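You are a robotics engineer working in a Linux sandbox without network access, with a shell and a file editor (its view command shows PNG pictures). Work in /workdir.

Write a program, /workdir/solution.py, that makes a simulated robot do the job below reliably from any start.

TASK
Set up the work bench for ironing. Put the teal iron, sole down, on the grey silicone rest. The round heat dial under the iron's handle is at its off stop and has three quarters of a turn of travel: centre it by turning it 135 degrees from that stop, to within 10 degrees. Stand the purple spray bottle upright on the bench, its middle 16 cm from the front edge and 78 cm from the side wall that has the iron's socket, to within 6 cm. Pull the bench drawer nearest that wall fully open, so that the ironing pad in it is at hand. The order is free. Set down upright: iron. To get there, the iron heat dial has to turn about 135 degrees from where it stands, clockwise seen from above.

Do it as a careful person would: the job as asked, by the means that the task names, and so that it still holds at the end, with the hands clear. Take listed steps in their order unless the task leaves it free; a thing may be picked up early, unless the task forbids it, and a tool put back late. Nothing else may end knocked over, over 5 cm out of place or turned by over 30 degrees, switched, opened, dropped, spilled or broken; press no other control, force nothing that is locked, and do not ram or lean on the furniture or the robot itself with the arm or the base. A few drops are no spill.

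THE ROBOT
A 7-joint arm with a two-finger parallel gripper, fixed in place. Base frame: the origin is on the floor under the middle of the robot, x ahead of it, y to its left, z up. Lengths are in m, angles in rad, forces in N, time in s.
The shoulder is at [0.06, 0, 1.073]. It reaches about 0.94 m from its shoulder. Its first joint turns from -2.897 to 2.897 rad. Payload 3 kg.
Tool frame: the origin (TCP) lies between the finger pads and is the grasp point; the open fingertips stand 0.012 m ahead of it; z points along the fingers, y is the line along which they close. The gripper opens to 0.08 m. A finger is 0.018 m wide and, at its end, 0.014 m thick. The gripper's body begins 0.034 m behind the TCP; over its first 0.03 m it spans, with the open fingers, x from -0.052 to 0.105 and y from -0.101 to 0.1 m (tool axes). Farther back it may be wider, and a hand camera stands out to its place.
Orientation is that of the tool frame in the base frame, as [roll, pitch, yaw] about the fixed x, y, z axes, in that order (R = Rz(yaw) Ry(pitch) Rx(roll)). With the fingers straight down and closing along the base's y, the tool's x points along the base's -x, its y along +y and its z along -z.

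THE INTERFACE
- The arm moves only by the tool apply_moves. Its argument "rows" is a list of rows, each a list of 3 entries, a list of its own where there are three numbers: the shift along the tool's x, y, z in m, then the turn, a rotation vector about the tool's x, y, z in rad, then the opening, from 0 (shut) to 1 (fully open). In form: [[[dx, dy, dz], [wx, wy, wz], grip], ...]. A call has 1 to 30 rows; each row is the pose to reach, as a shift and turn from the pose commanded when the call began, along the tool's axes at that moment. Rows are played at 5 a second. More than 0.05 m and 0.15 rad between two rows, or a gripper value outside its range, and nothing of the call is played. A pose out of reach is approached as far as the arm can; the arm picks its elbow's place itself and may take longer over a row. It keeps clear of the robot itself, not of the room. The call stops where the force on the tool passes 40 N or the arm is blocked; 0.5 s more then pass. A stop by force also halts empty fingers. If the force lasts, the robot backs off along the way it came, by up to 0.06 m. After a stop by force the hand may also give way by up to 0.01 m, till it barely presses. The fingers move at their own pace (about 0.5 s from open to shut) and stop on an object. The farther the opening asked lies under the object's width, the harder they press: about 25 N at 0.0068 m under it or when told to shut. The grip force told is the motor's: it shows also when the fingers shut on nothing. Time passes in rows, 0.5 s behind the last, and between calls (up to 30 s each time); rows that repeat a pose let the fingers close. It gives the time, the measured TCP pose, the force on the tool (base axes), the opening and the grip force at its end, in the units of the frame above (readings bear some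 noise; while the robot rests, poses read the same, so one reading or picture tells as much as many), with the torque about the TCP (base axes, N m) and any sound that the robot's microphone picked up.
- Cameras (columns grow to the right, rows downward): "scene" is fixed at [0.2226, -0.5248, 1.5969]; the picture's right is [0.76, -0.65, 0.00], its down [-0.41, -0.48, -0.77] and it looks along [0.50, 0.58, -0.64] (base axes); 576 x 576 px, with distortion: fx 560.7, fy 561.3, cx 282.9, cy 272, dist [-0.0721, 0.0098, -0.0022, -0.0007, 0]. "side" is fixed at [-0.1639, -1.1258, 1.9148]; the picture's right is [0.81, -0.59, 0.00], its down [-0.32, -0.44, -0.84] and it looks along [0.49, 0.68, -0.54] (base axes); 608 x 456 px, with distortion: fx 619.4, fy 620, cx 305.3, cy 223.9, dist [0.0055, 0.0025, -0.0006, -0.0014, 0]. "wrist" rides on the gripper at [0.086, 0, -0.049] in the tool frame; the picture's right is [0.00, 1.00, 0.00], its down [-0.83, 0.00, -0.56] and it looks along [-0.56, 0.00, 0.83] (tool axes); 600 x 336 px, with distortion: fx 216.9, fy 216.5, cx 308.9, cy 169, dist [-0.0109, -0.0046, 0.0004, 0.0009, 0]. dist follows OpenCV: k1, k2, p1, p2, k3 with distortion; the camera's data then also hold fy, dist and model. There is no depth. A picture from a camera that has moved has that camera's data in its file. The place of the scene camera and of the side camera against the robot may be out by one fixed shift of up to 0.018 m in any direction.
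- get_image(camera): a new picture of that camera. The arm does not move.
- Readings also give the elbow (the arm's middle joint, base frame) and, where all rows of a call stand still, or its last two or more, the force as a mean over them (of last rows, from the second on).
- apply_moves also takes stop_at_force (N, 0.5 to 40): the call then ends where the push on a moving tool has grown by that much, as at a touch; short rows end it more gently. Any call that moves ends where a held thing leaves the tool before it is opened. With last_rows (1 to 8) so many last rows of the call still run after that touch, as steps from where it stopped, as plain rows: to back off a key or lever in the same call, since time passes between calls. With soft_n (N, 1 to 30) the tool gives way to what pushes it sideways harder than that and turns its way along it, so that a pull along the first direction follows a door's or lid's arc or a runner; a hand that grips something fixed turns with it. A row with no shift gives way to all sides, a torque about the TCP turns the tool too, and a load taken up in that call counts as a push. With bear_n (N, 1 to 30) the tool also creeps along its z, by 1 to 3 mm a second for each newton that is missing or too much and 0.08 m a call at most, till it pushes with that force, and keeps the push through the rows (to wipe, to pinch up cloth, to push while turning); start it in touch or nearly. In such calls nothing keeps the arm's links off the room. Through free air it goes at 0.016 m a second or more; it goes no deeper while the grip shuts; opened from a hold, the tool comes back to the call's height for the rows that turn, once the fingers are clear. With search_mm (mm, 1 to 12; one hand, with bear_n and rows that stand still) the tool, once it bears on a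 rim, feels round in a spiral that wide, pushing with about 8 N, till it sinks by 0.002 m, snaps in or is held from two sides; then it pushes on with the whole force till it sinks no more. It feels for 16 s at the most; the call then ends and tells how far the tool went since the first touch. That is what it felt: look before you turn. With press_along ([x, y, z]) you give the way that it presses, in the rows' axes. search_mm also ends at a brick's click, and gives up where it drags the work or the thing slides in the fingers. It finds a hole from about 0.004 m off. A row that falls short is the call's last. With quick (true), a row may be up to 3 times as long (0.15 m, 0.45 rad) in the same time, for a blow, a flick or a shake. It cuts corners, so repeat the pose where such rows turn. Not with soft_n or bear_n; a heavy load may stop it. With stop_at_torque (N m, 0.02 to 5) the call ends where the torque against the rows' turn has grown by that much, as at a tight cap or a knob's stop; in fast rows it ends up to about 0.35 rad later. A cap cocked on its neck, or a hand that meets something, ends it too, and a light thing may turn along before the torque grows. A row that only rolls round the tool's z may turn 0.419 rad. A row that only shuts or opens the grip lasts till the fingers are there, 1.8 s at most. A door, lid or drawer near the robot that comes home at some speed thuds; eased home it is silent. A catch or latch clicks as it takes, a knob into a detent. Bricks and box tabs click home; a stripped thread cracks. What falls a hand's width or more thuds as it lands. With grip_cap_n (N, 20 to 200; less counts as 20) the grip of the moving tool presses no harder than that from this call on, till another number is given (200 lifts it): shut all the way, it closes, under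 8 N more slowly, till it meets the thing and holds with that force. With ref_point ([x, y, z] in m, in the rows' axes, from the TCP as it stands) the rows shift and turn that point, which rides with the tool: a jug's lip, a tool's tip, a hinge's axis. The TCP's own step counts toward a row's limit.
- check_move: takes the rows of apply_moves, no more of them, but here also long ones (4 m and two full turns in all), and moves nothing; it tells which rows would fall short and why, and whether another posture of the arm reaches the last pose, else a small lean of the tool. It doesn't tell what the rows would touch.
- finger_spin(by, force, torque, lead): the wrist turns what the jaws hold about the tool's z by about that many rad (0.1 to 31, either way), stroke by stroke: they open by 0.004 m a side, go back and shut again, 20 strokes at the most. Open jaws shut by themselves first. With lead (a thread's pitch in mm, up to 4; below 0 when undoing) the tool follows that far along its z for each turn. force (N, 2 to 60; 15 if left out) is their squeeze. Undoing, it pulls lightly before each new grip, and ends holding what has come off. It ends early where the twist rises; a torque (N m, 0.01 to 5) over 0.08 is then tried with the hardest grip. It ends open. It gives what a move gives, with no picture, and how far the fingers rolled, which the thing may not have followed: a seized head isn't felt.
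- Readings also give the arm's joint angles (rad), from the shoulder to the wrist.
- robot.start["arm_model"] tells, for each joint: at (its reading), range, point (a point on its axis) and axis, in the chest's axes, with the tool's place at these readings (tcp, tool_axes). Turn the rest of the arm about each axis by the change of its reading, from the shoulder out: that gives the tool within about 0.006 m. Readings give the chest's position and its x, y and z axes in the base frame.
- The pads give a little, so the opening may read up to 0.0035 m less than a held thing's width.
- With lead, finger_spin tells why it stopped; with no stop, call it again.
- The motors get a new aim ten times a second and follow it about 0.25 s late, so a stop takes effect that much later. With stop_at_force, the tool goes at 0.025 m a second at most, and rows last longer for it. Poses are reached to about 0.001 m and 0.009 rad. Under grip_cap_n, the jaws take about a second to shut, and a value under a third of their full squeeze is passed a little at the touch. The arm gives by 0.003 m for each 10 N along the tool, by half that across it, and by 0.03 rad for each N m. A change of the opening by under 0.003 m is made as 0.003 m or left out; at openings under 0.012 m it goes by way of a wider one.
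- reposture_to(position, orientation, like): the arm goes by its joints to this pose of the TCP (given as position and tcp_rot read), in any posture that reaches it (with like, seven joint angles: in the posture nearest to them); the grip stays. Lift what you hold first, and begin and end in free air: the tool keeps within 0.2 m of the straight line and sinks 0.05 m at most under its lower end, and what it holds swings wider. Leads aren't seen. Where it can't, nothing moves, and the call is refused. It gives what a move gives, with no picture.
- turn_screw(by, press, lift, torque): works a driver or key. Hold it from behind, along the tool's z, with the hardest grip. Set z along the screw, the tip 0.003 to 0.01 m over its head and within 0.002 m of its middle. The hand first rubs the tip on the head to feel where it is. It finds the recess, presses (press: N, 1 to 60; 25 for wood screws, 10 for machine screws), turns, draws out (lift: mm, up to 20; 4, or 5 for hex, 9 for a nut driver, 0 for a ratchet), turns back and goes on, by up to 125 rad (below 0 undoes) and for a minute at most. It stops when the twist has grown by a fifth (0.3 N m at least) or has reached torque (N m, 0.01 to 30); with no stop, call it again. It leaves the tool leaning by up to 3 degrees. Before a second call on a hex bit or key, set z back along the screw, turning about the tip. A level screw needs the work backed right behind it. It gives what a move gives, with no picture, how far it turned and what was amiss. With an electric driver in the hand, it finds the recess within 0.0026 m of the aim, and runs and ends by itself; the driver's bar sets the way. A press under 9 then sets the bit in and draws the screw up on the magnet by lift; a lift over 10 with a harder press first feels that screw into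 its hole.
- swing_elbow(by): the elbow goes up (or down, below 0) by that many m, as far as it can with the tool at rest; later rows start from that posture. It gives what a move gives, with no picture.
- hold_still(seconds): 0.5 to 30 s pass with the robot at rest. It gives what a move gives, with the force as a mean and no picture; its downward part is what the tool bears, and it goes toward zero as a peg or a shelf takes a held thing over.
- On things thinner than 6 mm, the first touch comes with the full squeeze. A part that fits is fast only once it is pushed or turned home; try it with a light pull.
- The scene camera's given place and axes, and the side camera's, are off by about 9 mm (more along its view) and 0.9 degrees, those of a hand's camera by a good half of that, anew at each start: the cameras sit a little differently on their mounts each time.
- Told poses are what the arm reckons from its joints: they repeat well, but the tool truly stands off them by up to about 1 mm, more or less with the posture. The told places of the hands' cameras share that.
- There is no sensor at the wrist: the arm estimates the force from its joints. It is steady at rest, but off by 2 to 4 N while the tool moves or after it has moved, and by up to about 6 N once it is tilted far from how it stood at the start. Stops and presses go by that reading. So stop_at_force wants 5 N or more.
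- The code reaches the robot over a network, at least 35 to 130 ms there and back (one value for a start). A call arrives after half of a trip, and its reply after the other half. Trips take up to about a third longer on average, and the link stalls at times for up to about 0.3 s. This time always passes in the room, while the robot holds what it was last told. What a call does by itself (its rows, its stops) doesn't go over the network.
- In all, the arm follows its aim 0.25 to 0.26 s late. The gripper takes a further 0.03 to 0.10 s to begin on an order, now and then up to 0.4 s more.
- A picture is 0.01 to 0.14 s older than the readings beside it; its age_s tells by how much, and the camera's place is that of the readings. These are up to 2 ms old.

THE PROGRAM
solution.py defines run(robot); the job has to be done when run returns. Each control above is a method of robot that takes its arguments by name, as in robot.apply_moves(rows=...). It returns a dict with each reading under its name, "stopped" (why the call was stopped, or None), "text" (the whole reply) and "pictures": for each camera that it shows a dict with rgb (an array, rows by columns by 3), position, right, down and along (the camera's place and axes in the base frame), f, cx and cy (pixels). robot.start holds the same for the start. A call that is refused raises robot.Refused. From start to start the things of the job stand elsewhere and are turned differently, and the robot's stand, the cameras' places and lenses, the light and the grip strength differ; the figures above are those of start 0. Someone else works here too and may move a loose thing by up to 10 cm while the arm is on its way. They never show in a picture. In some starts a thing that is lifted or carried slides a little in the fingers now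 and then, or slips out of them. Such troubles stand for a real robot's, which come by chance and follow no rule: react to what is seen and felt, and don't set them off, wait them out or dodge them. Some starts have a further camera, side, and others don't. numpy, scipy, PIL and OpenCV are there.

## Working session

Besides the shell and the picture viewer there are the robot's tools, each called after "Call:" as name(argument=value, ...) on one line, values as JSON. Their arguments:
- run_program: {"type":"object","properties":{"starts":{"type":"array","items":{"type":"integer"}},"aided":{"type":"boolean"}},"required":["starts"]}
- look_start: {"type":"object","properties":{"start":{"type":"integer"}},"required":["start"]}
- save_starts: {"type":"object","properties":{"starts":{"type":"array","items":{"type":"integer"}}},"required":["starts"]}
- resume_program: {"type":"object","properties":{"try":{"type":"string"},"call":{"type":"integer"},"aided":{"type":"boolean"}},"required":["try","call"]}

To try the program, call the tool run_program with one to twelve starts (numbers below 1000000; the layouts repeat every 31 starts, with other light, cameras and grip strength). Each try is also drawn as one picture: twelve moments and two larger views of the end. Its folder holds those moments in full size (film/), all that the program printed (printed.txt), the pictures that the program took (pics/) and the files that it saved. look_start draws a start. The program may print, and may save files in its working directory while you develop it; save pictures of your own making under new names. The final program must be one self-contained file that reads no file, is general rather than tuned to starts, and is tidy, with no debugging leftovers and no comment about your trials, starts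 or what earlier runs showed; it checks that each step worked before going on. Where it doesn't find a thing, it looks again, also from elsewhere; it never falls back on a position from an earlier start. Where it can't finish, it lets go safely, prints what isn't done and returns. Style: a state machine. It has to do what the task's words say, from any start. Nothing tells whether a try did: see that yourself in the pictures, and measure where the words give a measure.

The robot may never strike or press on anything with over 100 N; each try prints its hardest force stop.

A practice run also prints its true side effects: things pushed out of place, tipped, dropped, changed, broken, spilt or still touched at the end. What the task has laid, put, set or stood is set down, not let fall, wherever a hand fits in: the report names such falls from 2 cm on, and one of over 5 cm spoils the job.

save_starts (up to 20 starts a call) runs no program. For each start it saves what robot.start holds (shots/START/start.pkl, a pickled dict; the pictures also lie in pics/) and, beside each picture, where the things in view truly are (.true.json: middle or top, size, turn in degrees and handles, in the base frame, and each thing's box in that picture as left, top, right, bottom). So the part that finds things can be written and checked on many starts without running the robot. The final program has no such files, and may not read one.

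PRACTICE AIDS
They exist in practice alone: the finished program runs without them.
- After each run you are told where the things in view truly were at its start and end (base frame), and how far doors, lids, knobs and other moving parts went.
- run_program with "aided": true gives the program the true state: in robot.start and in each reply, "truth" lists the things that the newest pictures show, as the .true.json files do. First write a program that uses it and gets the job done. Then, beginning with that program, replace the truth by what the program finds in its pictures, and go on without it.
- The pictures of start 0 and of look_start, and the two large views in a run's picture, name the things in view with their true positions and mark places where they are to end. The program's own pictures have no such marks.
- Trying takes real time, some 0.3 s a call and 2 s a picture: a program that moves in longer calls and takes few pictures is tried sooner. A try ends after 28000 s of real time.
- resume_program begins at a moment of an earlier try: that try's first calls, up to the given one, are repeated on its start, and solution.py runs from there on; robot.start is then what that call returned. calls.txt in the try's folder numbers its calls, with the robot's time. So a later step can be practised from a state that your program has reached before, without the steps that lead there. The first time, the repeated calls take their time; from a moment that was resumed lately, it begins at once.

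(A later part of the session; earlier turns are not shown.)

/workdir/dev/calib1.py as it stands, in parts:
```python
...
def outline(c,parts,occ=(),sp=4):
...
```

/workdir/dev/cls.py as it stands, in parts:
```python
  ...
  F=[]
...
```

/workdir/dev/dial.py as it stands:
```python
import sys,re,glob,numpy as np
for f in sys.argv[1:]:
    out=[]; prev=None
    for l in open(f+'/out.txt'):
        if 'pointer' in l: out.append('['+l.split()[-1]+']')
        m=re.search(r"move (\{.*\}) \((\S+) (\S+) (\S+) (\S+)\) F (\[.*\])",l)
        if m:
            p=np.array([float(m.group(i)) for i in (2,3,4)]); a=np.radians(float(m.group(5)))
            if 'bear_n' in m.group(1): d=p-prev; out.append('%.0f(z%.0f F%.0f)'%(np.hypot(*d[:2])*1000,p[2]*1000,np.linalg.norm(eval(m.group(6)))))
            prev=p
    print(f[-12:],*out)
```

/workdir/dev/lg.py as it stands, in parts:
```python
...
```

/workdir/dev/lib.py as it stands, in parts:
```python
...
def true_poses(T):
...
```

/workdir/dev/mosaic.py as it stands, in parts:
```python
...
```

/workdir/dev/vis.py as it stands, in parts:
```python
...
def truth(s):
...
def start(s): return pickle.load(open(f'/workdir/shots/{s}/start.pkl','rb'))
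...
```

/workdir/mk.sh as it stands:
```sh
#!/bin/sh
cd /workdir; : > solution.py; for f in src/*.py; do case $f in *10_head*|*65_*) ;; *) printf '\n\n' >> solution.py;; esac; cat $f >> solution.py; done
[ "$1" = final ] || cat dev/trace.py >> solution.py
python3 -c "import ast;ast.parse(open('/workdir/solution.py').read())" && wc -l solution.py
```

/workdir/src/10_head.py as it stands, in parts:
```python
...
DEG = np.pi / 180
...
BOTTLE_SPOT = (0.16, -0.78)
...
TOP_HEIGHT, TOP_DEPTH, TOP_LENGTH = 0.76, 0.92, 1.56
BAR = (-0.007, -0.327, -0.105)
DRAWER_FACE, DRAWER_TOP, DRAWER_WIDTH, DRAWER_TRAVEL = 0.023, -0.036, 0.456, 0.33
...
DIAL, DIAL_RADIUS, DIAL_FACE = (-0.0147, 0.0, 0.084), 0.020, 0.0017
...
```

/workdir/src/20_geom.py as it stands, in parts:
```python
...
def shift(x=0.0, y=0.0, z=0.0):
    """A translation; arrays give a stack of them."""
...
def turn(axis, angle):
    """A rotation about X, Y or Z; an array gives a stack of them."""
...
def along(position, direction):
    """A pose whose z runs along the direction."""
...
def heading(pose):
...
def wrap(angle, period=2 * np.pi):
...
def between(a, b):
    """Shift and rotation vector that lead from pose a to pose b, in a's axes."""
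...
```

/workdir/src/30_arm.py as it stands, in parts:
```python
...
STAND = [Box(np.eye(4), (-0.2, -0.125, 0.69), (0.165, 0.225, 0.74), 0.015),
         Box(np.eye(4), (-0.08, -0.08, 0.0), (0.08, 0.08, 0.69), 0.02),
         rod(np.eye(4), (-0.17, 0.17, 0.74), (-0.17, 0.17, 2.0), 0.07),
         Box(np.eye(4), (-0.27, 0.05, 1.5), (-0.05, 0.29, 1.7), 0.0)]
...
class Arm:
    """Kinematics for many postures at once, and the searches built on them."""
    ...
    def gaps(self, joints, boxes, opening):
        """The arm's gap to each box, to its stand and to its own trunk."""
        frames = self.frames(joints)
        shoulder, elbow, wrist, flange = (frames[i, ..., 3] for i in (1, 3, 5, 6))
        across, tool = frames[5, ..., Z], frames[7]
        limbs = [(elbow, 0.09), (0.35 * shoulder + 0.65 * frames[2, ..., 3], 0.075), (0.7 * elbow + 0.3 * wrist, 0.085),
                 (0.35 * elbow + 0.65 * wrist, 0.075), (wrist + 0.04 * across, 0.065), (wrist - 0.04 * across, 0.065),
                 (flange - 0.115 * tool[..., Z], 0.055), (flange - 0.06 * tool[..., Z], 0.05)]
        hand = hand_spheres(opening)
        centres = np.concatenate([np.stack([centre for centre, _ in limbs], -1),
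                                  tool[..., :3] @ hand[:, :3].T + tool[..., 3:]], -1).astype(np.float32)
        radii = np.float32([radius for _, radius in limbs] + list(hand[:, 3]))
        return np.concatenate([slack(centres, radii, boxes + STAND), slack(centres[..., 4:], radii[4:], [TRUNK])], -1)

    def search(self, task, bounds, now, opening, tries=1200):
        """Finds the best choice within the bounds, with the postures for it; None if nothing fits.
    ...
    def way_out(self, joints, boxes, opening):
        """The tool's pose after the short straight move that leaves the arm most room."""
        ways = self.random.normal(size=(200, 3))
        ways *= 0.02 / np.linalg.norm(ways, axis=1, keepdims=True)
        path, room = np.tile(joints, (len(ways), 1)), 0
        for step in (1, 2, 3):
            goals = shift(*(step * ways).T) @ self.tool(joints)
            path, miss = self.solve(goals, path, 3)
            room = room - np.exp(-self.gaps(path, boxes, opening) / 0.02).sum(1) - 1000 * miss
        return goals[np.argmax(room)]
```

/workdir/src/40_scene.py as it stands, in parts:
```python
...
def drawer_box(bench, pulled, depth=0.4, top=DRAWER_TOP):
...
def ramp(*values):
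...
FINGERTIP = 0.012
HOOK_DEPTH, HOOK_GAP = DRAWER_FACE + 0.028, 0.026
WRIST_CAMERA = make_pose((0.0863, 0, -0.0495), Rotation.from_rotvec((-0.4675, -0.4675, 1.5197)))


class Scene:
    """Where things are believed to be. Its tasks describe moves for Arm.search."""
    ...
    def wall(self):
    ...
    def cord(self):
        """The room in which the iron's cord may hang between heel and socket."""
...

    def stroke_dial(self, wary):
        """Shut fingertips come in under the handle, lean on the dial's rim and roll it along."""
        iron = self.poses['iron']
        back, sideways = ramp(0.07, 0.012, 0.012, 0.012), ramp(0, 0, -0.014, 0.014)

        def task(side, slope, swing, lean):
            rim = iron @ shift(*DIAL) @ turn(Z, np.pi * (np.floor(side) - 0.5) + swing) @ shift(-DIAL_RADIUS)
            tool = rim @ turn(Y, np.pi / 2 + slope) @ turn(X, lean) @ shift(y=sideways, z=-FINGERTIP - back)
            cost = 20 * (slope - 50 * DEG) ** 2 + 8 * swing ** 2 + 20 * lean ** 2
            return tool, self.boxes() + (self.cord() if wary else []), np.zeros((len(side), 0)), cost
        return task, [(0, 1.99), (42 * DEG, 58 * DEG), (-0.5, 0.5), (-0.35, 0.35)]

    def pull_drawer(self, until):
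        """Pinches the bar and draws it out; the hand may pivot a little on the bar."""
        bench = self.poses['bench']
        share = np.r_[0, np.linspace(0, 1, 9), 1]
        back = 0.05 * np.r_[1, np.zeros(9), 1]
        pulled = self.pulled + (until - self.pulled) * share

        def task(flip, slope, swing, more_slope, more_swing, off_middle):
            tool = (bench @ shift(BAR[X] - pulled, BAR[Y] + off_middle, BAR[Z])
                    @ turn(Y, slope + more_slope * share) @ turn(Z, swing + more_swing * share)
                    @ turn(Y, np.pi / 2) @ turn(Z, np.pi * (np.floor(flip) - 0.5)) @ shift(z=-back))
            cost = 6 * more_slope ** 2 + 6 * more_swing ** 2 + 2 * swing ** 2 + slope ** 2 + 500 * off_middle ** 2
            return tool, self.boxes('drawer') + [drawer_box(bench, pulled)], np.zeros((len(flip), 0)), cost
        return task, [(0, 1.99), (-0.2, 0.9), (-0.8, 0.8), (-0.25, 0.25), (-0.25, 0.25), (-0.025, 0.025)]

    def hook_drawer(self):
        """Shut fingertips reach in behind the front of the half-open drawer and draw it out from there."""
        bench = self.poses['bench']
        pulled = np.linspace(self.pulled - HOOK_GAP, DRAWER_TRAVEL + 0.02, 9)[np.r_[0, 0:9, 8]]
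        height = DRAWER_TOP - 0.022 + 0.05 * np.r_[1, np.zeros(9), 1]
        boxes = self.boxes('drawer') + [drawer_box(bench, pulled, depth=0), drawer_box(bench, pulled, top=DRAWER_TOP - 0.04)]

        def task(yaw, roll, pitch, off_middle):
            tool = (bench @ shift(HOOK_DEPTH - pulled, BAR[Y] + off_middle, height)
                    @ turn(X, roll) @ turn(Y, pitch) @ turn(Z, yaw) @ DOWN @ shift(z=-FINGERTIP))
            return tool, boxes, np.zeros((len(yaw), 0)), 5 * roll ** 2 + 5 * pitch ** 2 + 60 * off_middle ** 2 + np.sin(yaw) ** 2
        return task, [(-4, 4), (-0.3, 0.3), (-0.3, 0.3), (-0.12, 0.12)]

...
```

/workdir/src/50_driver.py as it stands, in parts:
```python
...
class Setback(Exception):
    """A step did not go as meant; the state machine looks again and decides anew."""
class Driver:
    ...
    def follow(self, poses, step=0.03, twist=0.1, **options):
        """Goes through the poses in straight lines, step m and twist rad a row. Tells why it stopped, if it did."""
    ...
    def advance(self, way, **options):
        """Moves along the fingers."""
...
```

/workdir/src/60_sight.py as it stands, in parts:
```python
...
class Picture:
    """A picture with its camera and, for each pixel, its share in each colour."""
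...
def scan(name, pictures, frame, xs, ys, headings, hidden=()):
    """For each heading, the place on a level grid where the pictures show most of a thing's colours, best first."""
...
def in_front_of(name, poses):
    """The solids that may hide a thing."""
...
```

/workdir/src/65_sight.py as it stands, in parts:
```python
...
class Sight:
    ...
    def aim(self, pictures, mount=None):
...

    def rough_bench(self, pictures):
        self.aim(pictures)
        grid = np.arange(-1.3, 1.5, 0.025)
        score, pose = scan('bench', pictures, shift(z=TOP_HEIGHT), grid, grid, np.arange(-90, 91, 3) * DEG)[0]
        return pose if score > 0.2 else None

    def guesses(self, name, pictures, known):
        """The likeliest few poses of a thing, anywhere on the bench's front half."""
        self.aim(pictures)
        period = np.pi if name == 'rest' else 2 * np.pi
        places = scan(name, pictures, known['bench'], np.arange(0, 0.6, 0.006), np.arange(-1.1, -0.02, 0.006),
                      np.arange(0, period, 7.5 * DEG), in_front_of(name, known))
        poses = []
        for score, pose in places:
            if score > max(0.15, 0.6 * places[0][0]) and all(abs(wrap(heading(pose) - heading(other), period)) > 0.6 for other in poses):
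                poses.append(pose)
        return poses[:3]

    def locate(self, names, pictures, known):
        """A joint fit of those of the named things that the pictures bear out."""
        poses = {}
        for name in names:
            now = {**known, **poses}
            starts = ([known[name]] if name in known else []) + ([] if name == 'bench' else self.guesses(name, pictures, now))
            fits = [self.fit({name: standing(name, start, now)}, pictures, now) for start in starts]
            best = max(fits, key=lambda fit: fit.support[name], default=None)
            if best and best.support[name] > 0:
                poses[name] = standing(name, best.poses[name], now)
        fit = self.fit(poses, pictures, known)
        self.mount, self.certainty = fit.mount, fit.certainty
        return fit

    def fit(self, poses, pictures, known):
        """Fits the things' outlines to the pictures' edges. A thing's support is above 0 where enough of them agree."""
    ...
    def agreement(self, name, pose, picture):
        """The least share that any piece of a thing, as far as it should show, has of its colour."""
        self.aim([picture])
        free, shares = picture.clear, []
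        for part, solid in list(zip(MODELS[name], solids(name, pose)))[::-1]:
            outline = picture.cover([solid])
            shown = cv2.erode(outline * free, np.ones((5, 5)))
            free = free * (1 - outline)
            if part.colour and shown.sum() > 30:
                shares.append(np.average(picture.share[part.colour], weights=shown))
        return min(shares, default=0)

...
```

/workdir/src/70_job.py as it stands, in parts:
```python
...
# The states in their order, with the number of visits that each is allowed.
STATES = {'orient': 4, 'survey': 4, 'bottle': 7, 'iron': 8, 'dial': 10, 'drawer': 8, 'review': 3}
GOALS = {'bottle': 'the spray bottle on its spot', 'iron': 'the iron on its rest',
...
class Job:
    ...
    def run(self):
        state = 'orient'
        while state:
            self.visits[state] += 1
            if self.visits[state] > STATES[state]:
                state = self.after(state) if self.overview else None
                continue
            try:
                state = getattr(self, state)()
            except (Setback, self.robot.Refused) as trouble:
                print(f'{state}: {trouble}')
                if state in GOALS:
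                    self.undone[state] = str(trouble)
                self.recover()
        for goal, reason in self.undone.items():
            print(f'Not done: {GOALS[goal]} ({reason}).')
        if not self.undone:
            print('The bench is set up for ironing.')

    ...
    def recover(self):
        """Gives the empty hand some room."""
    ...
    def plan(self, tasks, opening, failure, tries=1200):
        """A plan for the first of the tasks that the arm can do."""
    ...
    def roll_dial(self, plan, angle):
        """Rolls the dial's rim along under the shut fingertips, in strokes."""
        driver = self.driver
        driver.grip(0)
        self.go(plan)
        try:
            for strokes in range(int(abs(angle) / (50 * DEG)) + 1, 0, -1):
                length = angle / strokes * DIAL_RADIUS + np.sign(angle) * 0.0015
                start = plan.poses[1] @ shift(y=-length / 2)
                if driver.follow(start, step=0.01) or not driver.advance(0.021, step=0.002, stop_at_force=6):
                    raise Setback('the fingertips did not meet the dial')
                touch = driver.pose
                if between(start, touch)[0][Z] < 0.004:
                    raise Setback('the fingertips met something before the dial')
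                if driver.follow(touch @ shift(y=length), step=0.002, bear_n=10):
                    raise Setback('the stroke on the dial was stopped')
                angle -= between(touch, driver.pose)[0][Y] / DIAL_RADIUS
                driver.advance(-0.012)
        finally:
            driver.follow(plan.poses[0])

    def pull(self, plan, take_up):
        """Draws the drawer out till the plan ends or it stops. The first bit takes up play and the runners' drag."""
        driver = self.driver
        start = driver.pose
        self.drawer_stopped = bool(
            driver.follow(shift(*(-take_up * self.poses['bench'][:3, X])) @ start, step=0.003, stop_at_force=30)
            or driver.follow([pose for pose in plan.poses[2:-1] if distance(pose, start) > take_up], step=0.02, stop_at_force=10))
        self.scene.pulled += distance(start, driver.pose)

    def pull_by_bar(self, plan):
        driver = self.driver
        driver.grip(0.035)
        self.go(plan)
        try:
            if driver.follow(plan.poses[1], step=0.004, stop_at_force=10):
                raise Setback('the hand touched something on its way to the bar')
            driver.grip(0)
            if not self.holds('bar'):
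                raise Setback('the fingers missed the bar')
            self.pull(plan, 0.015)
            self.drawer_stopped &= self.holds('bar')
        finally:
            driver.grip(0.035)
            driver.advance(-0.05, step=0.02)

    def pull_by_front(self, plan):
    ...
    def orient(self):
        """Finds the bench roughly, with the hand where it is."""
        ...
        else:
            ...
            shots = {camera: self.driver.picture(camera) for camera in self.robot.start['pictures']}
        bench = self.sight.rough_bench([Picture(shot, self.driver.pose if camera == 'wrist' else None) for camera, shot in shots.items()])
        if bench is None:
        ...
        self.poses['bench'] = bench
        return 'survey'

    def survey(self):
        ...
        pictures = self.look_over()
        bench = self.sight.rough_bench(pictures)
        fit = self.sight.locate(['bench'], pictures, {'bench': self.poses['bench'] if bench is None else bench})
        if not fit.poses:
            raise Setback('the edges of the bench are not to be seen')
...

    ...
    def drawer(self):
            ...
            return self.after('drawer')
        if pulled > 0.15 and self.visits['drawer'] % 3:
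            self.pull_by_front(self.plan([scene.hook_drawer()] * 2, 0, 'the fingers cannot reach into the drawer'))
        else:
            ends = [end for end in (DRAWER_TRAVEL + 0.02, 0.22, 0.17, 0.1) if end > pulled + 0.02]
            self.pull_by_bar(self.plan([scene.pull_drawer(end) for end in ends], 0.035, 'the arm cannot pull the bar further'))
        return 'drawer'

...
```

```bash
cd /workdir; for s in 100 93 114; do echo "--- $s"; awk '/== dial 1/{f=1} /== drawer 1/{f=0} f' runs/012_start$s/out.txt | grep -E "plan|pointer|seen|move" | sed -E "s/^ *[0-9.]+ +//; s/'step': //; s/: the force on the.*//; s/w 0.0 //; s/bottle.*//" | cut -c1-150 | head -$([ $s = 100 ] && echo 64 || echo 20); done
```

```text
--- 100
plan [ 1.309  0.807 -0.114  0.13 ]
seen iron (0.274 -0.404 0.006 -1.9) 112 rest (0.275 -0.403 0.000 0.1) 35
pointer -0.0
move {0.01} (0.260 -0.441 0.107 -98.0) F [1.1, -0.5, 2.3]  
move {0.002, 'stop_at_force': 6} (0.262 -0.432 0.098 -98.3) F [1.3, -1.9, 2.6] stopped in row 9
move {0.002, 'bear_n': 10} (0.249 -0.429 0.098 -98.2) F [7.9, -6.2, 9.5]  
move {} (0.244 -0.432 0.100 -98.3) F [0.4, -1.0, 2.6]  
move {0.01} (0.260 -0.441 0.108 -98.2) F [-0.2, 0.1, 1.5]  
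move {0.002, 'stop_at_force': 6} (0.264 -0.433 0.098 -98.3) F [0.3, -0.6, 3.6] stopped in row 11
move {0.002, 'bear_n': 10} (0.250 -0.428 0.098 -98.3) F [8.8, -7.1, 10.3]  
move {} (0.244 -0.432 0.101 -98.4) F [1.0, -0.7, 1.9]  
move {0.01} (0.261 -0.442 0.108 -98.1) F [0.0, 0.6, 3.3]  
move {0.002, 'stop_at_force': 6} (0.266 -0.432 0.098 -98.0) F [0.4, -2.0, 4.8] stopped in row 11
move {0.002, 'bear_n': 10} (0.250 -0.429 0.097 -98.0) F [11.3, -5.4, 13.2]  
move {} (0.244 -0.432 0.099 -98.5) F [1.4, -0.9, 3.0]  
move {} (0.238 -0.477 0.149 -98.7) F [-0.3, -0.3, 0.4]  
plan [ 1.381  0.796 -0.142  0.111]
seen iron (0.274 -0.403 0.006 -2.7) 127 rest (0.274 -0.402 0.000 0.1) 47
pointer 75.2
move {0.01} (0.255 -0.440 0.107 -100.8) F [0.0, -1.1, 3.3]  
move {0.002, 'stop_at_force': 6} (0.259 -0.430 0.098 -100.8) F [-0.2, -2.6, 4.8] stopped in row 11
move {0.002, 'bear_n': 10} (0.251 -0.428 0.098 -100.8) F [5.5, -6.0, 9.6]  
move {} (0.245 -0.431 0.101 -100.9) F [0.9, -2.0, 3.2]  
move {0.01} (0.256 -0.440 0.108 -100.9) F [-0.5, -1.0, 1.6]  
move {0.002, 'stop_at_force': 6} (0.260 -0.431 0.098 -100.9) F [1.0, -1.8, 4.0] stopped in row 11
move {0.002, 'bear_n': 10} (0.250 -0.427 0.098 -100.7) F [6.4, -7.0, 9.1]  
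move {} (0.245 -0.431 0.102 -100.8) F [0.4, -0.4, 2.2]  
move {} (0.235 -0.477 0.148 -100.7) F [0.6, 0.5, 1.6]  
plan [ 1.582  0.813 -0.141  0.1  ]
seen iron (0.274 -0.403 0.006 -2.8) 117 rest (0.275 -0.403 0.000 -0.1) 43
pointer 98.2
move {0.01} (0.257 -0.439 0.107 -100.8) F [-0.5, -1.1, 2.6]  
move {0.002, 'stop_at_force': 6} (0.261 -0.430 0.098 -100.8) F [-0.1, -2.3, 3.3] stopped in row 11
move {0.002, 'bear_n': 10} (0.250 -0.428 0.097 -100.6) F [7.7, -7.2, 9.0]  
move {} (0.245 -0.431 0.102 -100.7) F [0.0, 0.4, 1.4]  
move {} (0.237 -0.476 0.149 -100.8) F [-0.1, -1.0, 1.4]  
plan [ 1.451  0.813 -0.139  0.103]
seen iron (0.274 -0.403 0.006 -2.9) 112 rest (0.275 -0.402 0.000 -0.1) 38
pointer 97.7
move {0.01} (0.257 -0.439 0.108 -101.0) F [0.1, -1.1, 2.5]  
move {0.002, 'stop_at_force': 6} (0.260 -0.430 0.098 -101.0) F [-0.7, -2.5, 3.8] stopped in row 11
move {0.002, 'bear_n': 10} (0.250 -0.427 0.098 -100.9) F [8.2, -6.8, 9.3]  
move {} (0.244 -0.431 0.101 -101.0) F [0.7, 0.0, 2.9]  
move {} (0.237 -0.475 0.150 -101.0) F [0.1, 0.1, 1.6]  
plan [ 1.437  0.845 -0.104  0.125]
seen iron (0.274 -0.403 0.006 -3.0) 126 rest (0.274 -0.402 0.000 0.1) 38
pointer 89.2
move {0.01} (0.259 -0.440 0.108 -98.8) F [0.4, -1.6, 2.2]  
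move {0.002, 'stop_at_force': 6} (0.262 -0.431 0.098 -98.8) F [0.5, -1.4, 3.7] stopped in row 11
move {0.002, 'bear_n': 10} (0.249 -0.427 0.098 -98.7) F [6.7, -4.2, 8.9]  
move {} (0.244 -0.431 0.101 -98.8) F [1.0, -1.4, 1.6]  
move {} (0.238 -0.473 0.150 -99.2) F [-0.1, 0.2, 2.2]  
plan [ 1.092  0.826 -0.108  0.128]
seen iron (0.274 -0.403 0.006 -3.2) 131 rest (0.274 -0.402 0.000 0.0) 38
pointer 117.8
move {0.01} (0.254 -0.438 0.107 -99.2) F [1.0, -0.6, 2.5]  
move {0.002, 'stop_at_force': 6} (0.257 -0.430 0.098 -99.2) F [0.1, -0.7, 4.6] stopped in row 10
move {0.002, 'bear_n': 10} (0.252 -0.428 0.098 -99.2) F [2.4, -5.6, 11.5]  
move {} (0.248 -0.432 0.101 -99.2) F [0.3, -1.1, 1.7]  
move {} (0.236 -0.474 0.150 -99.2) F [0.9, -1.0, 1.9]  
plan [ 1.452  0.83  -0.117  0.113]
seen iron (0.274 -0.403 0.006 -3.2) 125 rest (0.275 -0.402 0.000 0.1) 30
pointer 125.5
move {0.01} (0.253 -0.438 0.108 -99.8) F [-0.4, -0.2, 2.8]  
--- 93
plan [ 1.185  0.801 -0.166  0.13 ]
seen iron (0.275 -0.410 0.006 1.9) 118 rest (0.277 -0.412 0.000 -0.1) 35
pointer 0.4
move {0.01} (0.261 -0.448 0.107 -97.5) F [4.1, -2.9, 3.5]  
move {0.002, 'stop_at_force': 6} (0.264 -0.439 0.098 -97.5) F [3.5, -2.5, 4.4] stopped in row 11
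move {0.002, 'bear_n': 10} (0.251 -0.435 0.098 -97.6) F [9.7, -7.9, 11.5]  
move {} (0.245 -0.438 0.100 -97.8) F [3.0, -3.3, 2.2]  
move {0.01} (0.261 -0.449 0.107 -98.0) F [2.9, -3.6, 1.7]  
move {0.002, 'stop_at_force': 6} (0.266 -0.438 0.097 -98.0) F [3.6, -3.7, 4.4] stopped in row 11
move {0.002, 'bear_n': 10} (0.251 -0.435 0.097 -97.9) F [12.0, -6.8, 10.3]  
move {} (0.246 -0.439 0.099 -97.9) F [3.2, -3.3, 1.8]  
move {0.01} (0.263 -0.449 0.108 -97.1) F [2.4, -2.2, 2.8]  
move {0.002, 'stop_at_force': 6} (0.267 -0.438 0.097 -97.1) F [2.9, -3.2, 4.6] stopped in row 11
move {0.002, 'bear_n': 10} (0.251 -0.435 0.097 -97.0) F [12.3, -8.6, 10.4]  
move {} (0.245 -0.437 0.099 -97.1) F [3.3, -3.1, 2.4]  
move {} (0.240 -0.485 0.149 -97.7) F [3.6, -1.9, 3.4]  
plan [ 1.788  0.821 -0.143  0.141]
seen iron (0.272 -0.408 0.006 0.6) 143 rest (0.277 -0.412 0.000 -0.3) 39
pointer 58.9
move {0.01} (0.256 -0.444 0.108 -97.4) F [4.3, -2.4, 2.2]  
--- 114
plan [0.062 0.852 0.005 0.   ]
seen iron (0.278 -0.408 0.006 -179.9) 131 rest (0.281 -0.409 0.000 0.1) 36
pointer 0.8
move {0.01} (0.301 -0.443 0.108 -89.4) F [-0.2, -0.6, 0.1]  
move {0.002, 'stop_at_force': 6} (0.302 -0.435 0.099 -89.4) F [-2.8, -1.0, 1.7] stopped in row 10
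move {0.002, 'bear_n': 10} (0.287 -0.435 0.099 -89.5) F [-0.5, -6.8, 7.3]  
move {} (0.285 -0.440 0.103 -89.5) F [-3.6, -0.6, -0.9]  
move {0.01} (0.301 -0.443 0.108 -89.5) F [-3.3, -1.4, -3.7]  
move {0.002, 'stop_at_force': 6} (0.302 -0.435 0.100 -89.5) F [-2.9, -1.8, -1.6] stopped in row 10
move {0.002, 'bear_n': 10} (0.286 -0.435 0.099 -89.6) F [-1.2, -6.5, 8.1]  
move {} (0.284 -0.438 0.103 -89.5) F [-2.6, -0.8, -2.7]  
move {0.01} (0.302 -0.444 0.108 -90.1) F [-3.6, -0.7, -2.9]  
move {0.002, 'stop_at_force': 6} (0.302 -0.435 0.099 -90.0) F [-3.2, -0.5, -0.2] stopped in row 10
move {0.002, 'bear_n': 10} (0.287 -0.435 0.099 -90.0) F [0.0, -6.2, 6.7]  
move {} (0.284 -0.438 0.102 -90.0) F [-2.8, 0.0, -2.9]  
move {} (0.293 -0.482 0.153 -89.5) F [-1.1, 0.7, -2.0]  
plan [0.335 0.847 0.012 0.007]
seen iron (0.277 -0.407 0.006 -179.9) 131 rest (0.281 -0.409 0.000 0.1) 33
pointer 134.5
```

```bash
cd /workdir; for d in runs/012_* runs/011_*; do echo "$(awk '/== dial 1/{f=1} f' $d/out.txt | grep -m1 "plan" | sed -E "s/^ *[0-9.]+ +//") $(awk '/== dial 1/{f=1} f' $d/out.txt | grep -m1 "seen" | sed -E "s/^ *[0-9.]+ +//; s/rest.*//; s/bottle.*//") $(python3 dev/dial.py $d | cut -c1-90)"; done; cd dev; python3 lg.py 2 012_start100:$(awk '/== dial 3/{f=1} f' ../runs/012_start100/out.txt | grep -m1 " pic " | awk '{print $3}') 012_start100:$(awk '/== dial 5/{f=1} f' ../runs/012_start100/out.txt | grep -m1 " pic " | awk '{print $3}')
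```

```text
plan [ 1.309  0.807 -0.114  0.13 ] seen iron (0.274 -0.404 0.006 -1.9) 112  012_start100 [-0.0] 13(z98 F14) 15(z98 F15) 16(z97 F18) [75.2] 8(z98 F13) 11(z98 F13) [98.
plan [0.649 0.857 0.018 0.005] seen iron (0.251 -0.382 0.006 178.2) 107  012_start103 [0.2] 15(z99 F10) 17(z99 F11) 14(z99 F11) [129.1] 2(z99 F12) [129.6] 1(z99 F9
plan [ 1.675  0.857 -0.022 -0.002] seen iron (0.275 -0.405 0.006 1.2) 116  012_start106 [-0.3] 15(z97 F10) 16(z97 F13) 15(z97 F11) [131.6]
  012_start109
plan [0.875 0.861 0.014 0.008] seen iron (0.278 -0.400 0.006 179.4) 132  012_start110 [358.8] 15(z98 F11) 17(z98 F11) 15(z98 F11) [130.4] 1(z99 F10) [132.1]
plan [ 1.5    0.848 -0.029 -0.005] seen iron (0.278 -0.411 0.006 1.7) 127  012_start112 [-0.5] 14(z97 F10) 16(z97 F12) 17(z97 F10) [134.0]
plan [0.062 0.852 0.005 0.   ] seen iron (0.278 -0.408 0.006 -179.9) 131  012_start114 [0.8] 15(z99 F10) 16(z99 F10) 15(z99 F9) [134.5]
plan [ 0.698  0.867 -0.095  0.087] seen iron (0.260 -0.473 0.006 -173.4) 126  012_start117 [0.2] 16(z100 F12) 15(z100 F12) 15(z100 F13) [126.3] 3(z100 F13) [132.7]
plan [ 1.694  0.855 -0.028 -0.   ] seen iron (0.329 -0.488 0.006 3.2) 99  012_start118 [358.9] 15(z98 F9) 17(z98 F10) 15(z99 F10) [128.4] 1(z99 F10) [129.4] 1(z99 F
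plan [ 1.409  0.86  -0.014 -0.006] seen iron (0.276 -0.407 0.006 -1.2) 128  012_start120 [0.1] 15(z98 F10) 16(z98 F10) 15(z98 F10) [101.5] 12(z98 F9) [130.7]
plan [ 1.728  0.851 -0.065  0.051] seen iron (0.275 -0.405 0.006 -0.7) 119  012_start121 [0.4] 15(z98 F12) 15(z99 F11) 15(z98 F12) [134.8]
plan [ 1.185  0.801 -0.166  0.13 ] seen iron (0.275 -0.410 0.006 1.9) 118  /012_start93 [0.4] 14(z98 F17) 15(z97 F17) 16(z97 F18) [58.9] 10(z98 F16) 12(z98 F17) [100
plan [ 1.559  0.805 -0.165  0.137] seen iron (0.274 -0.397 0.006 1.2) 128  /011_start62 [1.2] 14(z98 F12) 14(z98 F9) 17(z98 F12) [85.7] 17(z98 F12) [135.7]
plan [ 0.317  0.834  0.036 -0.009] seen iron (0.294 -0.400 0.006 171.4) 117  /011_start64 [1.3] 13(z98 F11) 17(z97 F12) 15(z98 F11) [136.3]
plan [ 0.64   0.85  -0.138  0.142] seen iron (0.290 -0.368 0.006 -138.4) 112  /011_start65 [1.6] 13(z98 F12) 16(z98 F13) 16(z98 F12) [131.1]
plan [ 1.587  0.854 -0.009 -0.003] seen iron (0.310 -0.475 0.006 -4.2) 137  /011_start67 [0.9] 15(z98 F9) 16(z98 F11) 15(z98 F10) [133.9]
plan [ 0.833  0.763 -0.22   0.185] seen iron (0.275 -0.410 0.006 179.1) 112  /011_start69 [0.1] 13(z99 F13) 14(z98 F13) 19(z98 F11) [130.7]
plan [0.459 0.861 0.02  0.007] seen iron (0.294 -0.461 0.006 177.5) 158  /011_start70 [-1.5] 15(z98 F10) 15(z98 F11) 16(z99 F12) [136.1]
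```

View /tmp/m.png

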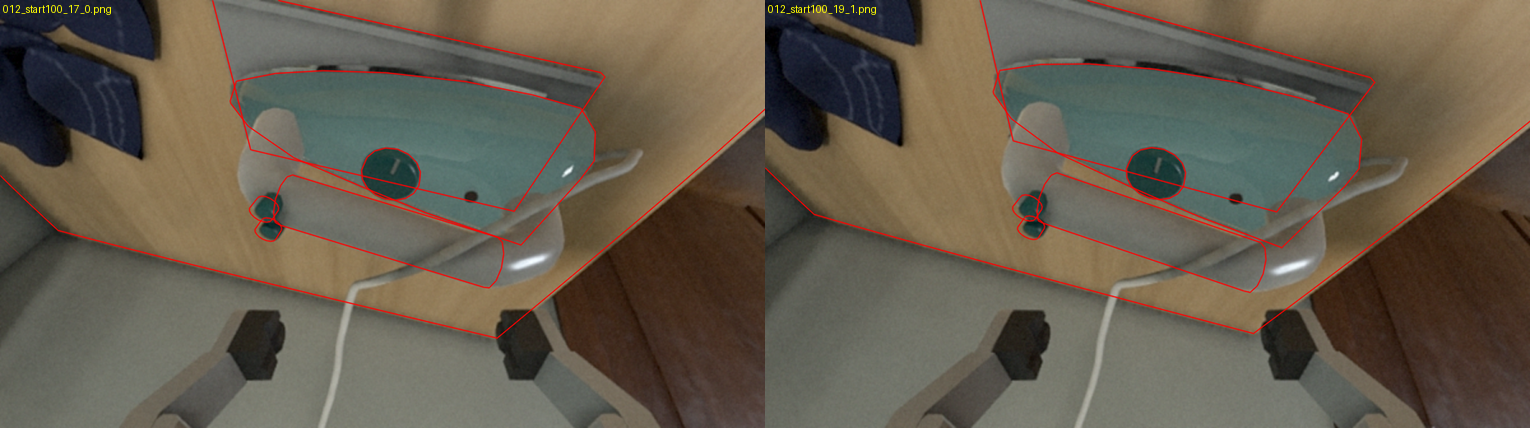

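```bash
cd /workdir; cat > dev/moved.py <<'E'
import sys,re,numpy as np
for f in sys.argv[1:]:
    last={}; state=''; out=[]
    for l in open(f+'/out.txt'):
        if '==' in l: state=l.split()[2]; vis=l.split()[3]
        if 'grip 0 ' in l and state in('iron','bottle'): last.pop(state,None)
        if 'seen' in l and 'RECOVER' not in l:
            for n,x,y,z,a,s in re.findall(r'(iron|bottle|rest) \((\S+) (\S+) (\S+) (\S+)\) (\d+)',l):
                p=np.array([float(x),float(y)])
                if int(s)>25:
                    if n in last and np.linalg.norm(p-last[n])>0.012: out.append(f'{state}{vis}:{n} {(p-last[n]).round(3)} s{s}')
                    last[n]=p
        if 'RECOVER' in l: out.append('R:'+l.split('RECOVER')[1].split('|')[0].strip())
    print(f[5:],out[:8])
E
python3 dev/moved.py runs/011_* runs/012_* | cut -c1-260
```

```text
011_start62 ['R:the arm cannot pull the drawer further', 'R:the arm cannot pull the drawer further', 'R:the arm cannot pull the drawer further', 'R:the arm cannot pull the drawer further', 'R:the arm cannot pull the drawer further', 'R:the arm cannot pull the 
011_start64 []
011_start65 ['R:the arm did not get to its posture']
011_start67 []
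011_start69 ['R:the iron slipped or caught on the way', 'R:the arm cannot pull the drawer further', 'R:the arm cannot pull the drawer further', 'R:the arm cannot pull the drawer further', 'R:the arm cannot pull the drawer further', 'R:the arm cannot pull the d
011_start70 ['bottle1:iron [-0.012  0.001] s28']
012_start100 ['R:no free way for the arm', 'R:no free way for the arm']
012_start103 []
012_start106 []
012_start109 ['R:no place to look from', 'R:no place to look from', 'R:no place to look from', 'R:no place to look from']
012_start110 []
012_start112 []
012_start114 []
012_start117 ['R:no free way for the arm', 'R:no free way for the arm', 'R:no free way for the arm', 'R:no free way for the arm', 'R:no free way for the arm', 'R:no free way for the arm', 'R:no free way for the arm', 'R:no free way for the arm']
012_start118 ['R:the iron is no longer where it was seen', 'R:the iron is no longer where it was seen']
012_start120 []
012_start121 ['R:no free way for the arm', 'R:no free way for the arm', 'R:no free way for the arm', 'R:no free way for the arm']
012_start93 []
```

```bash
cd /workdir/dev; cat > moved2.py <<'E'
from lib import *
import sys,re
for f in sys.argv[1:]:
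    s=int(f.split('start')[-1]); T=true_poses(V.truth(s%31)); got={}
    for l in open(f+'/out.txt'):
        if 'seen' in l and 'RECOVER' not in l:
            for n,x,y,z,a,sp in re.findall(r'(iron|bottle|rest) \((\S+) (\S+) (\S+) (\S+)\) (\d+)',l): got.setdefault(n,(float(x),float(y)))
    print(f[-12:],{n:round(float(np.linalg.norm(between(T['bench'],T[n])[0][:2]-got[n])),3) for n in got if n in T})
E
python3 moved2.py ../runs/011_* ../runs/012_*
```

```text
/011_start62 {'iron': 0.007, 'bottle': 0.007, 'rest': 0.007}
/011_start64 {'iron': 0.006, 'bottle': 0.003, 'rest': 0.004}
/011_start65 {'iron': 0.007, 'bottle': 0.008, 'rest': 0.008}
/011_start67 {'iron': 0.001, 'bottle': 0.004, 'rest': 0.003}
/011_start69 {'iron': 0.006, 'bottle': 0.006, 'rest': 0.007}
/011_start70 {'iron': 0.006, 'bottle': 0.006, 'rest': 0.005}
012_start100 {'iron': 0.006, 'bottle': 0.007, 'rest': 0.007}
012_start103 {'iron': 0.003, 'bottle': 0.002, 'rest': 0.004}
012_start106 {'iron': 0.007, 'bottle': 0.007, 'rest': 0.008}
012_start109 {}
012_start110 {'iron': 0.008, 'bottle': 0.006, 'rest': 0.006}
012_start112 {'iron': 0.006, 'bottle': 0.008, 'rest': 0.009}
012_start114 {'iron': 0.008, 'bottle': 0.008, 'rest': 0.006}
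012_start117 {'iron': 0.008, 'bottle': 0.007, 'rest': 0.005}
012_start118 {'iron': 0.005, 'bottle': 0.003, 'rest': 0.004}
012_start120 {'iron': 0.004, 'bottle': 0.005, 'rest': 0.006}
012_start121 {'iron': 0.004, 'bottle': 0.008, 'rest': 0.006}
/012_start93 {'iron': 0.009, 'bottle': 0.008, 'rest': 0.008}
```

```bash
cd /workdir; cp -r src src_v12; python3 - <<'E'
import re
def sub(f,a,b,n=1):
    s=open(f).read(); assert s.count(a)>=1,(f,a); assert n!=1 or s.count(a)==1,(f,a,s.count(a)); open(f,'w').write(s.replace(a,b))
def cut(f,a,b,new):
    s=open(f).read(); i=s.index(a); j=s.index(b,i); open(f,'w').write(s[:i]+new+s[j:])

# sight
cut('src/65_sight.py','    def rough_bench','    def locate','''    def guesses(self, name, pictures, known):
        """The likeliest few poses of a thing: the bench's corner ahead of the robot, all else on the bench."""
        self.aim(pictures)
        if name == 'bench':
            score, pose = scan(name, pictures, shift(z=TOP_HEIGHT), np.arange(0, 1.2, 0.025), np.arange(-0.5, 1.3, 0.025),
                               np.arange(-90, 91, 3) * DEG)[0]
            return [pose] if score > 0.2 else []
        period = np.pi if name == 'rest' else 2 * np.pi
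        places = scan(name, pictures, known['bench'], np.arange(0, 0.6, 0.006), np.arange(-1.1, -0.02, 0.006),
                      np.arange(0, period, 7.5 * DEG), in_front_of(name, known))
        poses = []
        for score, pose in places:
            is_new = all(abs(wrap(heading(pose) - heading(other), period)) > 0.6 for other in poses)
            if is_new and score > max(0.15, 0.6 * places[0][0]):
                poses.append(pose)
        return poses[:3]

''')
sub('src/65_sight.py',"([] if name == 'bench' else self.guesses(name, pictures, now))","self.guesses(name, pictures, now)")
sub('src/65_sight.py',"shown.sum() > 30:","shown.sum() > max(30, 0.3 * outline.sum()):")

# scene
cut('src/40_scene.py','    def stroke_dial','    def hook_drawer','''    def stroke_dial(self, wary):
        """Shut fingertips come in under the handle, lean on the dial's rim and roll it along."""
        iron = self.poses['iron']
        back, sideways = ramp(0.07, 0.012, 0.012, 0.012), ramp(0, 0, -0.014, 0.014)

        def task(side, slope, swing):
            rim = iron @ shift(*DIAL) @ turn(Z, np.pi * (np.floor(side) - 0.5) + swing) @ shift(-DIAL_RADIUS)
            # The rim is met low on the tips, so that these stay off the iron's shell.
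            tool = rim @ turn(Y, np.pi / 2 + slope) @ shift(-0.002, sideways, -FINGERTIP - back)
            cost = 20 * (slope - 50 * DEG) ** 2 + 8 * swing ** 2
            return tool, self.boxes() + (self.cord() if wary else []), np.zeros((len(side), 0)), cost
        return task, [(0, 1.99), (42 * DEG, 58 * DEG), (-0.6, 0.6)]

    def pull_drawer(self, until, least_slope, room):
        """Pinches the bar, draws it out and rises. Sloping fingers wedge on the bar rather than slide off it."""
        bench = self.poses['bench']
        share = np.r_[0, np.linspace(0, 1, 9), 1, 1, 1, 1]
        back = 0.04 * np.r_[1, np.zeros(9), 1, 1, 1, 1]
        rise = RISE * np.r_[np.zeros(11), 1 / 3, 2 / 3, 1]
        pulled = self.pulled + (until - self.pulled) * share
        boxes = self.boxes('drawer') + [drawer_box(bench, pulled), STAND[0]._replace(pad=STAND[0].pad + room)]

        def task(flip, slope, swing, more_slope, more_swing, off_middle):
            tool = (bench @ shift(BAR[X] - pulled, BAR[Y] + off_middle, BAR[Z] + rise)
                    @ turn(Y, slope + more_slope * share) @ turn(Z, swing + more_swing * share)
                    @ turn(Y, np.pi / 2) @ turn(Z, np.pi * (np.floor(flip) - 0.5)) @ shift(z=-back))
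            cost = (20 * (slope - 0.45) ** 2 + 3 * (more_slope - 0.1) ** 2 + 2 * swing ** 2 + 6 * more_swing ** 2
                    + 500 * off_middle ** 2)
            return tool, boxes, np.zeros((len(flip), 0)), cost
        return task, [(0, 1.99), (least_slope, 0.7), (-0.8, 0.8), (-0.1, 0.3), (-0.25, 0.25), (-0.025, 0.025)]

''')
sub('src/40_scene.py',"HOOK_DEPTH, HOOK_GAP = DRAWER_FACE + 0.028, 0.026\n","HOOK_DEPTH, HOOK_GAP = DRAWER_FACE + 0.028, 0.026\nRISE = 0.15\n")

# arm
sub('src/30_arm.py','''        """The tool's pose after the short straight move that leaves the arm most room."""''','''        """The tool's pose after the short straight move, upward by preference, that leaves the arm most room."""''')
sub('src/30_arm.py',"np.tile(joints, (len(ways), 1)), 0\n","np.tile(joints, (len(ways), 1)), 50 * ways[:, Z]\n")

# job
sub('src/70_job.py',"""                self.recover()
""","""                self.recover()
                state = 'orient' if state == 'survey' else state
""")
cut('src/70_job.py',"        bench = self.sight.rough_bench([","        return 'survey'","""        pictures = [Picture(shot, self.driver.pose if camera == 'wrist' else None) for camera, shot in shots.items()]
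        guesses = self.sight.guesses('bench', pictures, {})
        if not guesses:
            raise Setback('the bench is not to be seen')
        self.poses['bench'] = guesses[0]
""")
cut('src/70_job.py',"        bench = self.sight.rough_bench(pictures)","        if not fit.poses","""        fit = self.sight.locate(['bench'], pictures, self.poses)
""")
sub('src/70_job.py',"np.sign(angle) * 0.0015","np.sign(angle) * 0.0025")
sub('src/70_job.py',"step=0.002, bear_n=10)","step=0.002, bear_n=min(8 + 2 * self.visits['dial'], 14))")
sub('src/70_job.py',"plan.poses[2:-1] if distance","plan.poses[2:10] if distance")
sub('src/70_job.py',"self.pull(plan, 0.015)","self.pull(plan, 0.024)")
sub('src/70_job.py',"""            driver.advance(-0.05, step=0.02)
""","""            clear = driver.pose @ shift(z=-0.04)
            driver.follow([clear, shift(z=RISE) @ clear], step=0.02)
""")
sub('src/70_job.py',"if pulled > 0.15 and","if pulled > 0.12 and")
cut('src/70_job.py',"            ends = [end for","        return 'drawer'","""            pulls = [(DRAWER_TRAVEL + 0.02, 0.22, 0.015), (0.16, 0.22, 0.005), (0.16, -0.2, 0), (min(pulled + 0.08, 0.35), -0.2, 0)]
            tasks = [scene.pull_drawer(*pull) for pull in pulls if pull[0] > pulled + 0.02]
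            self.pull_by_bar(self.plan(tasks, 0.035, 'the arm cannot pull the bar further'))
""")
sub('src/70_job.py',"'drawer': 8,","'drawer': 10,")
E
cat > dev/feas2.py <<'E'
from lib import *
import time,sys
seen=set()
for s in range(31):
    st=V.start(s); A=Arm(st); S=Scene(); S.poses.update(true_poses(V.truth(s))); B=S.poses['bench']; key=tuple(B[:2,3].round(2))
    if key in seen: continue
    seen.add(key)
    if len(seen)%2!=int(sys.argv[1]): continue
    S.poses['iron']=S.poses['rest']; S.poses['bottle']=B@shift(*BOTTLE_SPOT); q=np.array(st['joint angles']); out=[]
    for a in ((0.35,0.22,0.015),(0.16,0.22,0.005),(0.16,-0.2,0)):
        p=A.search(*S.pull_drawer(*a),q,0.035); out.append('-' if p is None else '%s g%.3f'%(p.choice[1:].round(2),A.gaps(p.joints,S.boxes('drawer'),0.035).min()))
        if p: break
    S.pulled=0.15; p=A.search(*S.hook_drawer(),q,0)
    print(s,key,round(heading(B)/DEG),out,'hook',p and (p.choice.round(2),A.gaps(p.joints,[S.wall()],0).min().round(3)),flush=True)
E
cd dev; export OMP_NUM_THREADS=1 OPENBLAS_NUM_THREADS=1; (python3 feas2.py 0 > /tmp/f0 &  python3 feas2.py 1 > /tmp/f1; wait); sort -n /tmp/f0 /tmp/f1 | sed 's/np.float64//g; s/np.float32//g; s/array//'
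```

```text
0 ((0.62), (0.46)) 0 ['-', '[ 0.28 -0.35 -0.01 -0.23  0.  ] g0.001'] hook (([ 0.04,  0.06, -0.13,  0.04]), (0.022))
1 ((0.42), (0.66)) 0 ['[ 0.28 -0.17  0.01 -0.09  0.  ] g0.005'] hook (([-0.03, -0.12, -0.05,  0.06]), (0.063))
2 ((0.52), (0.66)) 0 ['[ 0.26 -0.17 -0.03 -0.08  0.  ] g0.007'] hook (([-0.03, -0.09, -0.01,  0.04]), (0.051))
3 ((0.47), (0.61)) 0 ['[ 0.27 -0.24  0.03 -0.13  0.02] g0.004'] hook (([-0.13, -0.25, -0.1 ,  0.07]), (0.041))
4 ((0.69), (0.24)) -45 ['[ 0.24 -0.29  0.01 -0.11  0.02] g0.006'] hook (([-0.06, -0.04, -0.02,  0.08]), (0.028))
5 ((0.83), (0.24)) -45 ['[ 0.28 -0.    0.01 -0.06  0.01] g0.007'] hook (([-0.01, -0.02, -0.08,  0.02]), (0.12))
6 ((0.32), (0.66)) 0 ['[ 0.26 -0.18  0.03 -0.01  0.01] g0.006'] hook (([-0.04, -0.05, -0.07,  0.07]), (0.027))
9 ((0.32), (0.76)) 0 ['[ 0.29  0.   -0.   -0.    0.01] g0.006'] hook (([ 0.02,  0.01, -0.04, -0.  ]), (0.04))
11 ((0.76), (0.17)) -45 ['[ 0.28 -0.19 -0.02 -0.11  0.02] g0.005'] hook (([ 0.08,  0.13, -0.13,  0.04]), (0.067))
12 ((0.76), (0.24)) -45 ['[ 0.27 -0.11  0.02 -0.08  0.  ] g0.007'] hook (([ 0.01, -0.02, -0.07,  0.04]), (0.032))
13 ((0.83), (0.31)) -45 ['[ 0.28 -0.01  0.01 -0.05  0.  ] g0.007'] hook (([-0.01, -0.01, -0.08,  0.01]), (0.135))
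14 ((0.69), (0.31)) -45 ['[ 0.27 -0.15  0.   -0.03 -0.  ] g0.006'] hook (([-0.  , -0.02, -0.09,  0.05]), (0.032))
16 ((0.69), (0.03)) -45 ['-', '[ 0.24 -0.3  -0.01 -0.19  0.  ] g0.006'] hook (([ 0.05,  0.1 , -0.06,  0.08]), (0.028))
17 ((0.8), (0.06)) -45 ['[ 0.28 -0.27  0.1  -0.16  0.01] g0.003'] hook (([ 0.04,  0.1 , -0.08,  0.04]), (0.102))
18 ((0.42), (0.76)) 0 ['[ 0.29 -0.   -0.01  0.01 -0.  ] g0.006'] hook (([ 0.02,  0.01, -0.08,  0.01]), (0.081))
19 ((0.8), (0.13)) -45 ['[ 0.27 -0.2   0.07 -0.1   0.01] g0.005'] hook (([-0.  , -0.07, -0.07,  0.05]), (0.03))
21 ((0.32), (0.86)) 0 ['[ 0.28  0.02 -0.01 -0.01  0.  ] g0.006'] hook (([ 0.01,  0.  , -0.05,  0.02]), (0.038))
24 ((0.57), (0.51)) 0 ['-', '[ 0.28 -0.33  0.13 -0.18  0.01] g0.001'] hook (([ 0.  , -0.13, -0.03,  0.11]), (0.041))
25 ((0.83), (0.38)) -45 ['[ 0.29 -0.02 -0.03 -0.02  0.01] g0.006'] hook (([-0.02, -0.04, -0.07,  0.01]), (0.134))
27 ((0.83), (0.1)) -45 ['[ 0.3  -0.11  0.1  -0.13  0.01] g0.004'] hook (([ 0.01,  0.1 , -0.09, -0.01]), (0.102))
28 ((0.76), (-0.04)) -45 ['[ 0.29 -0.32  0.3  -0.25  0.02] g0.001'] hook (([ 0.02, -0.01, -0.15,  0.03]), (0.057))
30 ((0.37), (0.71)) 0 ['[ 0.29 -0.01 -0.01 -0.06 -0.  ] g0.006'] hook (([ 0.08,  0.12, -0.11,  0.06]), (0.037))
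```

```bash
cd /workdir; ./mk.sh
```

```text
1240 solution.py
```

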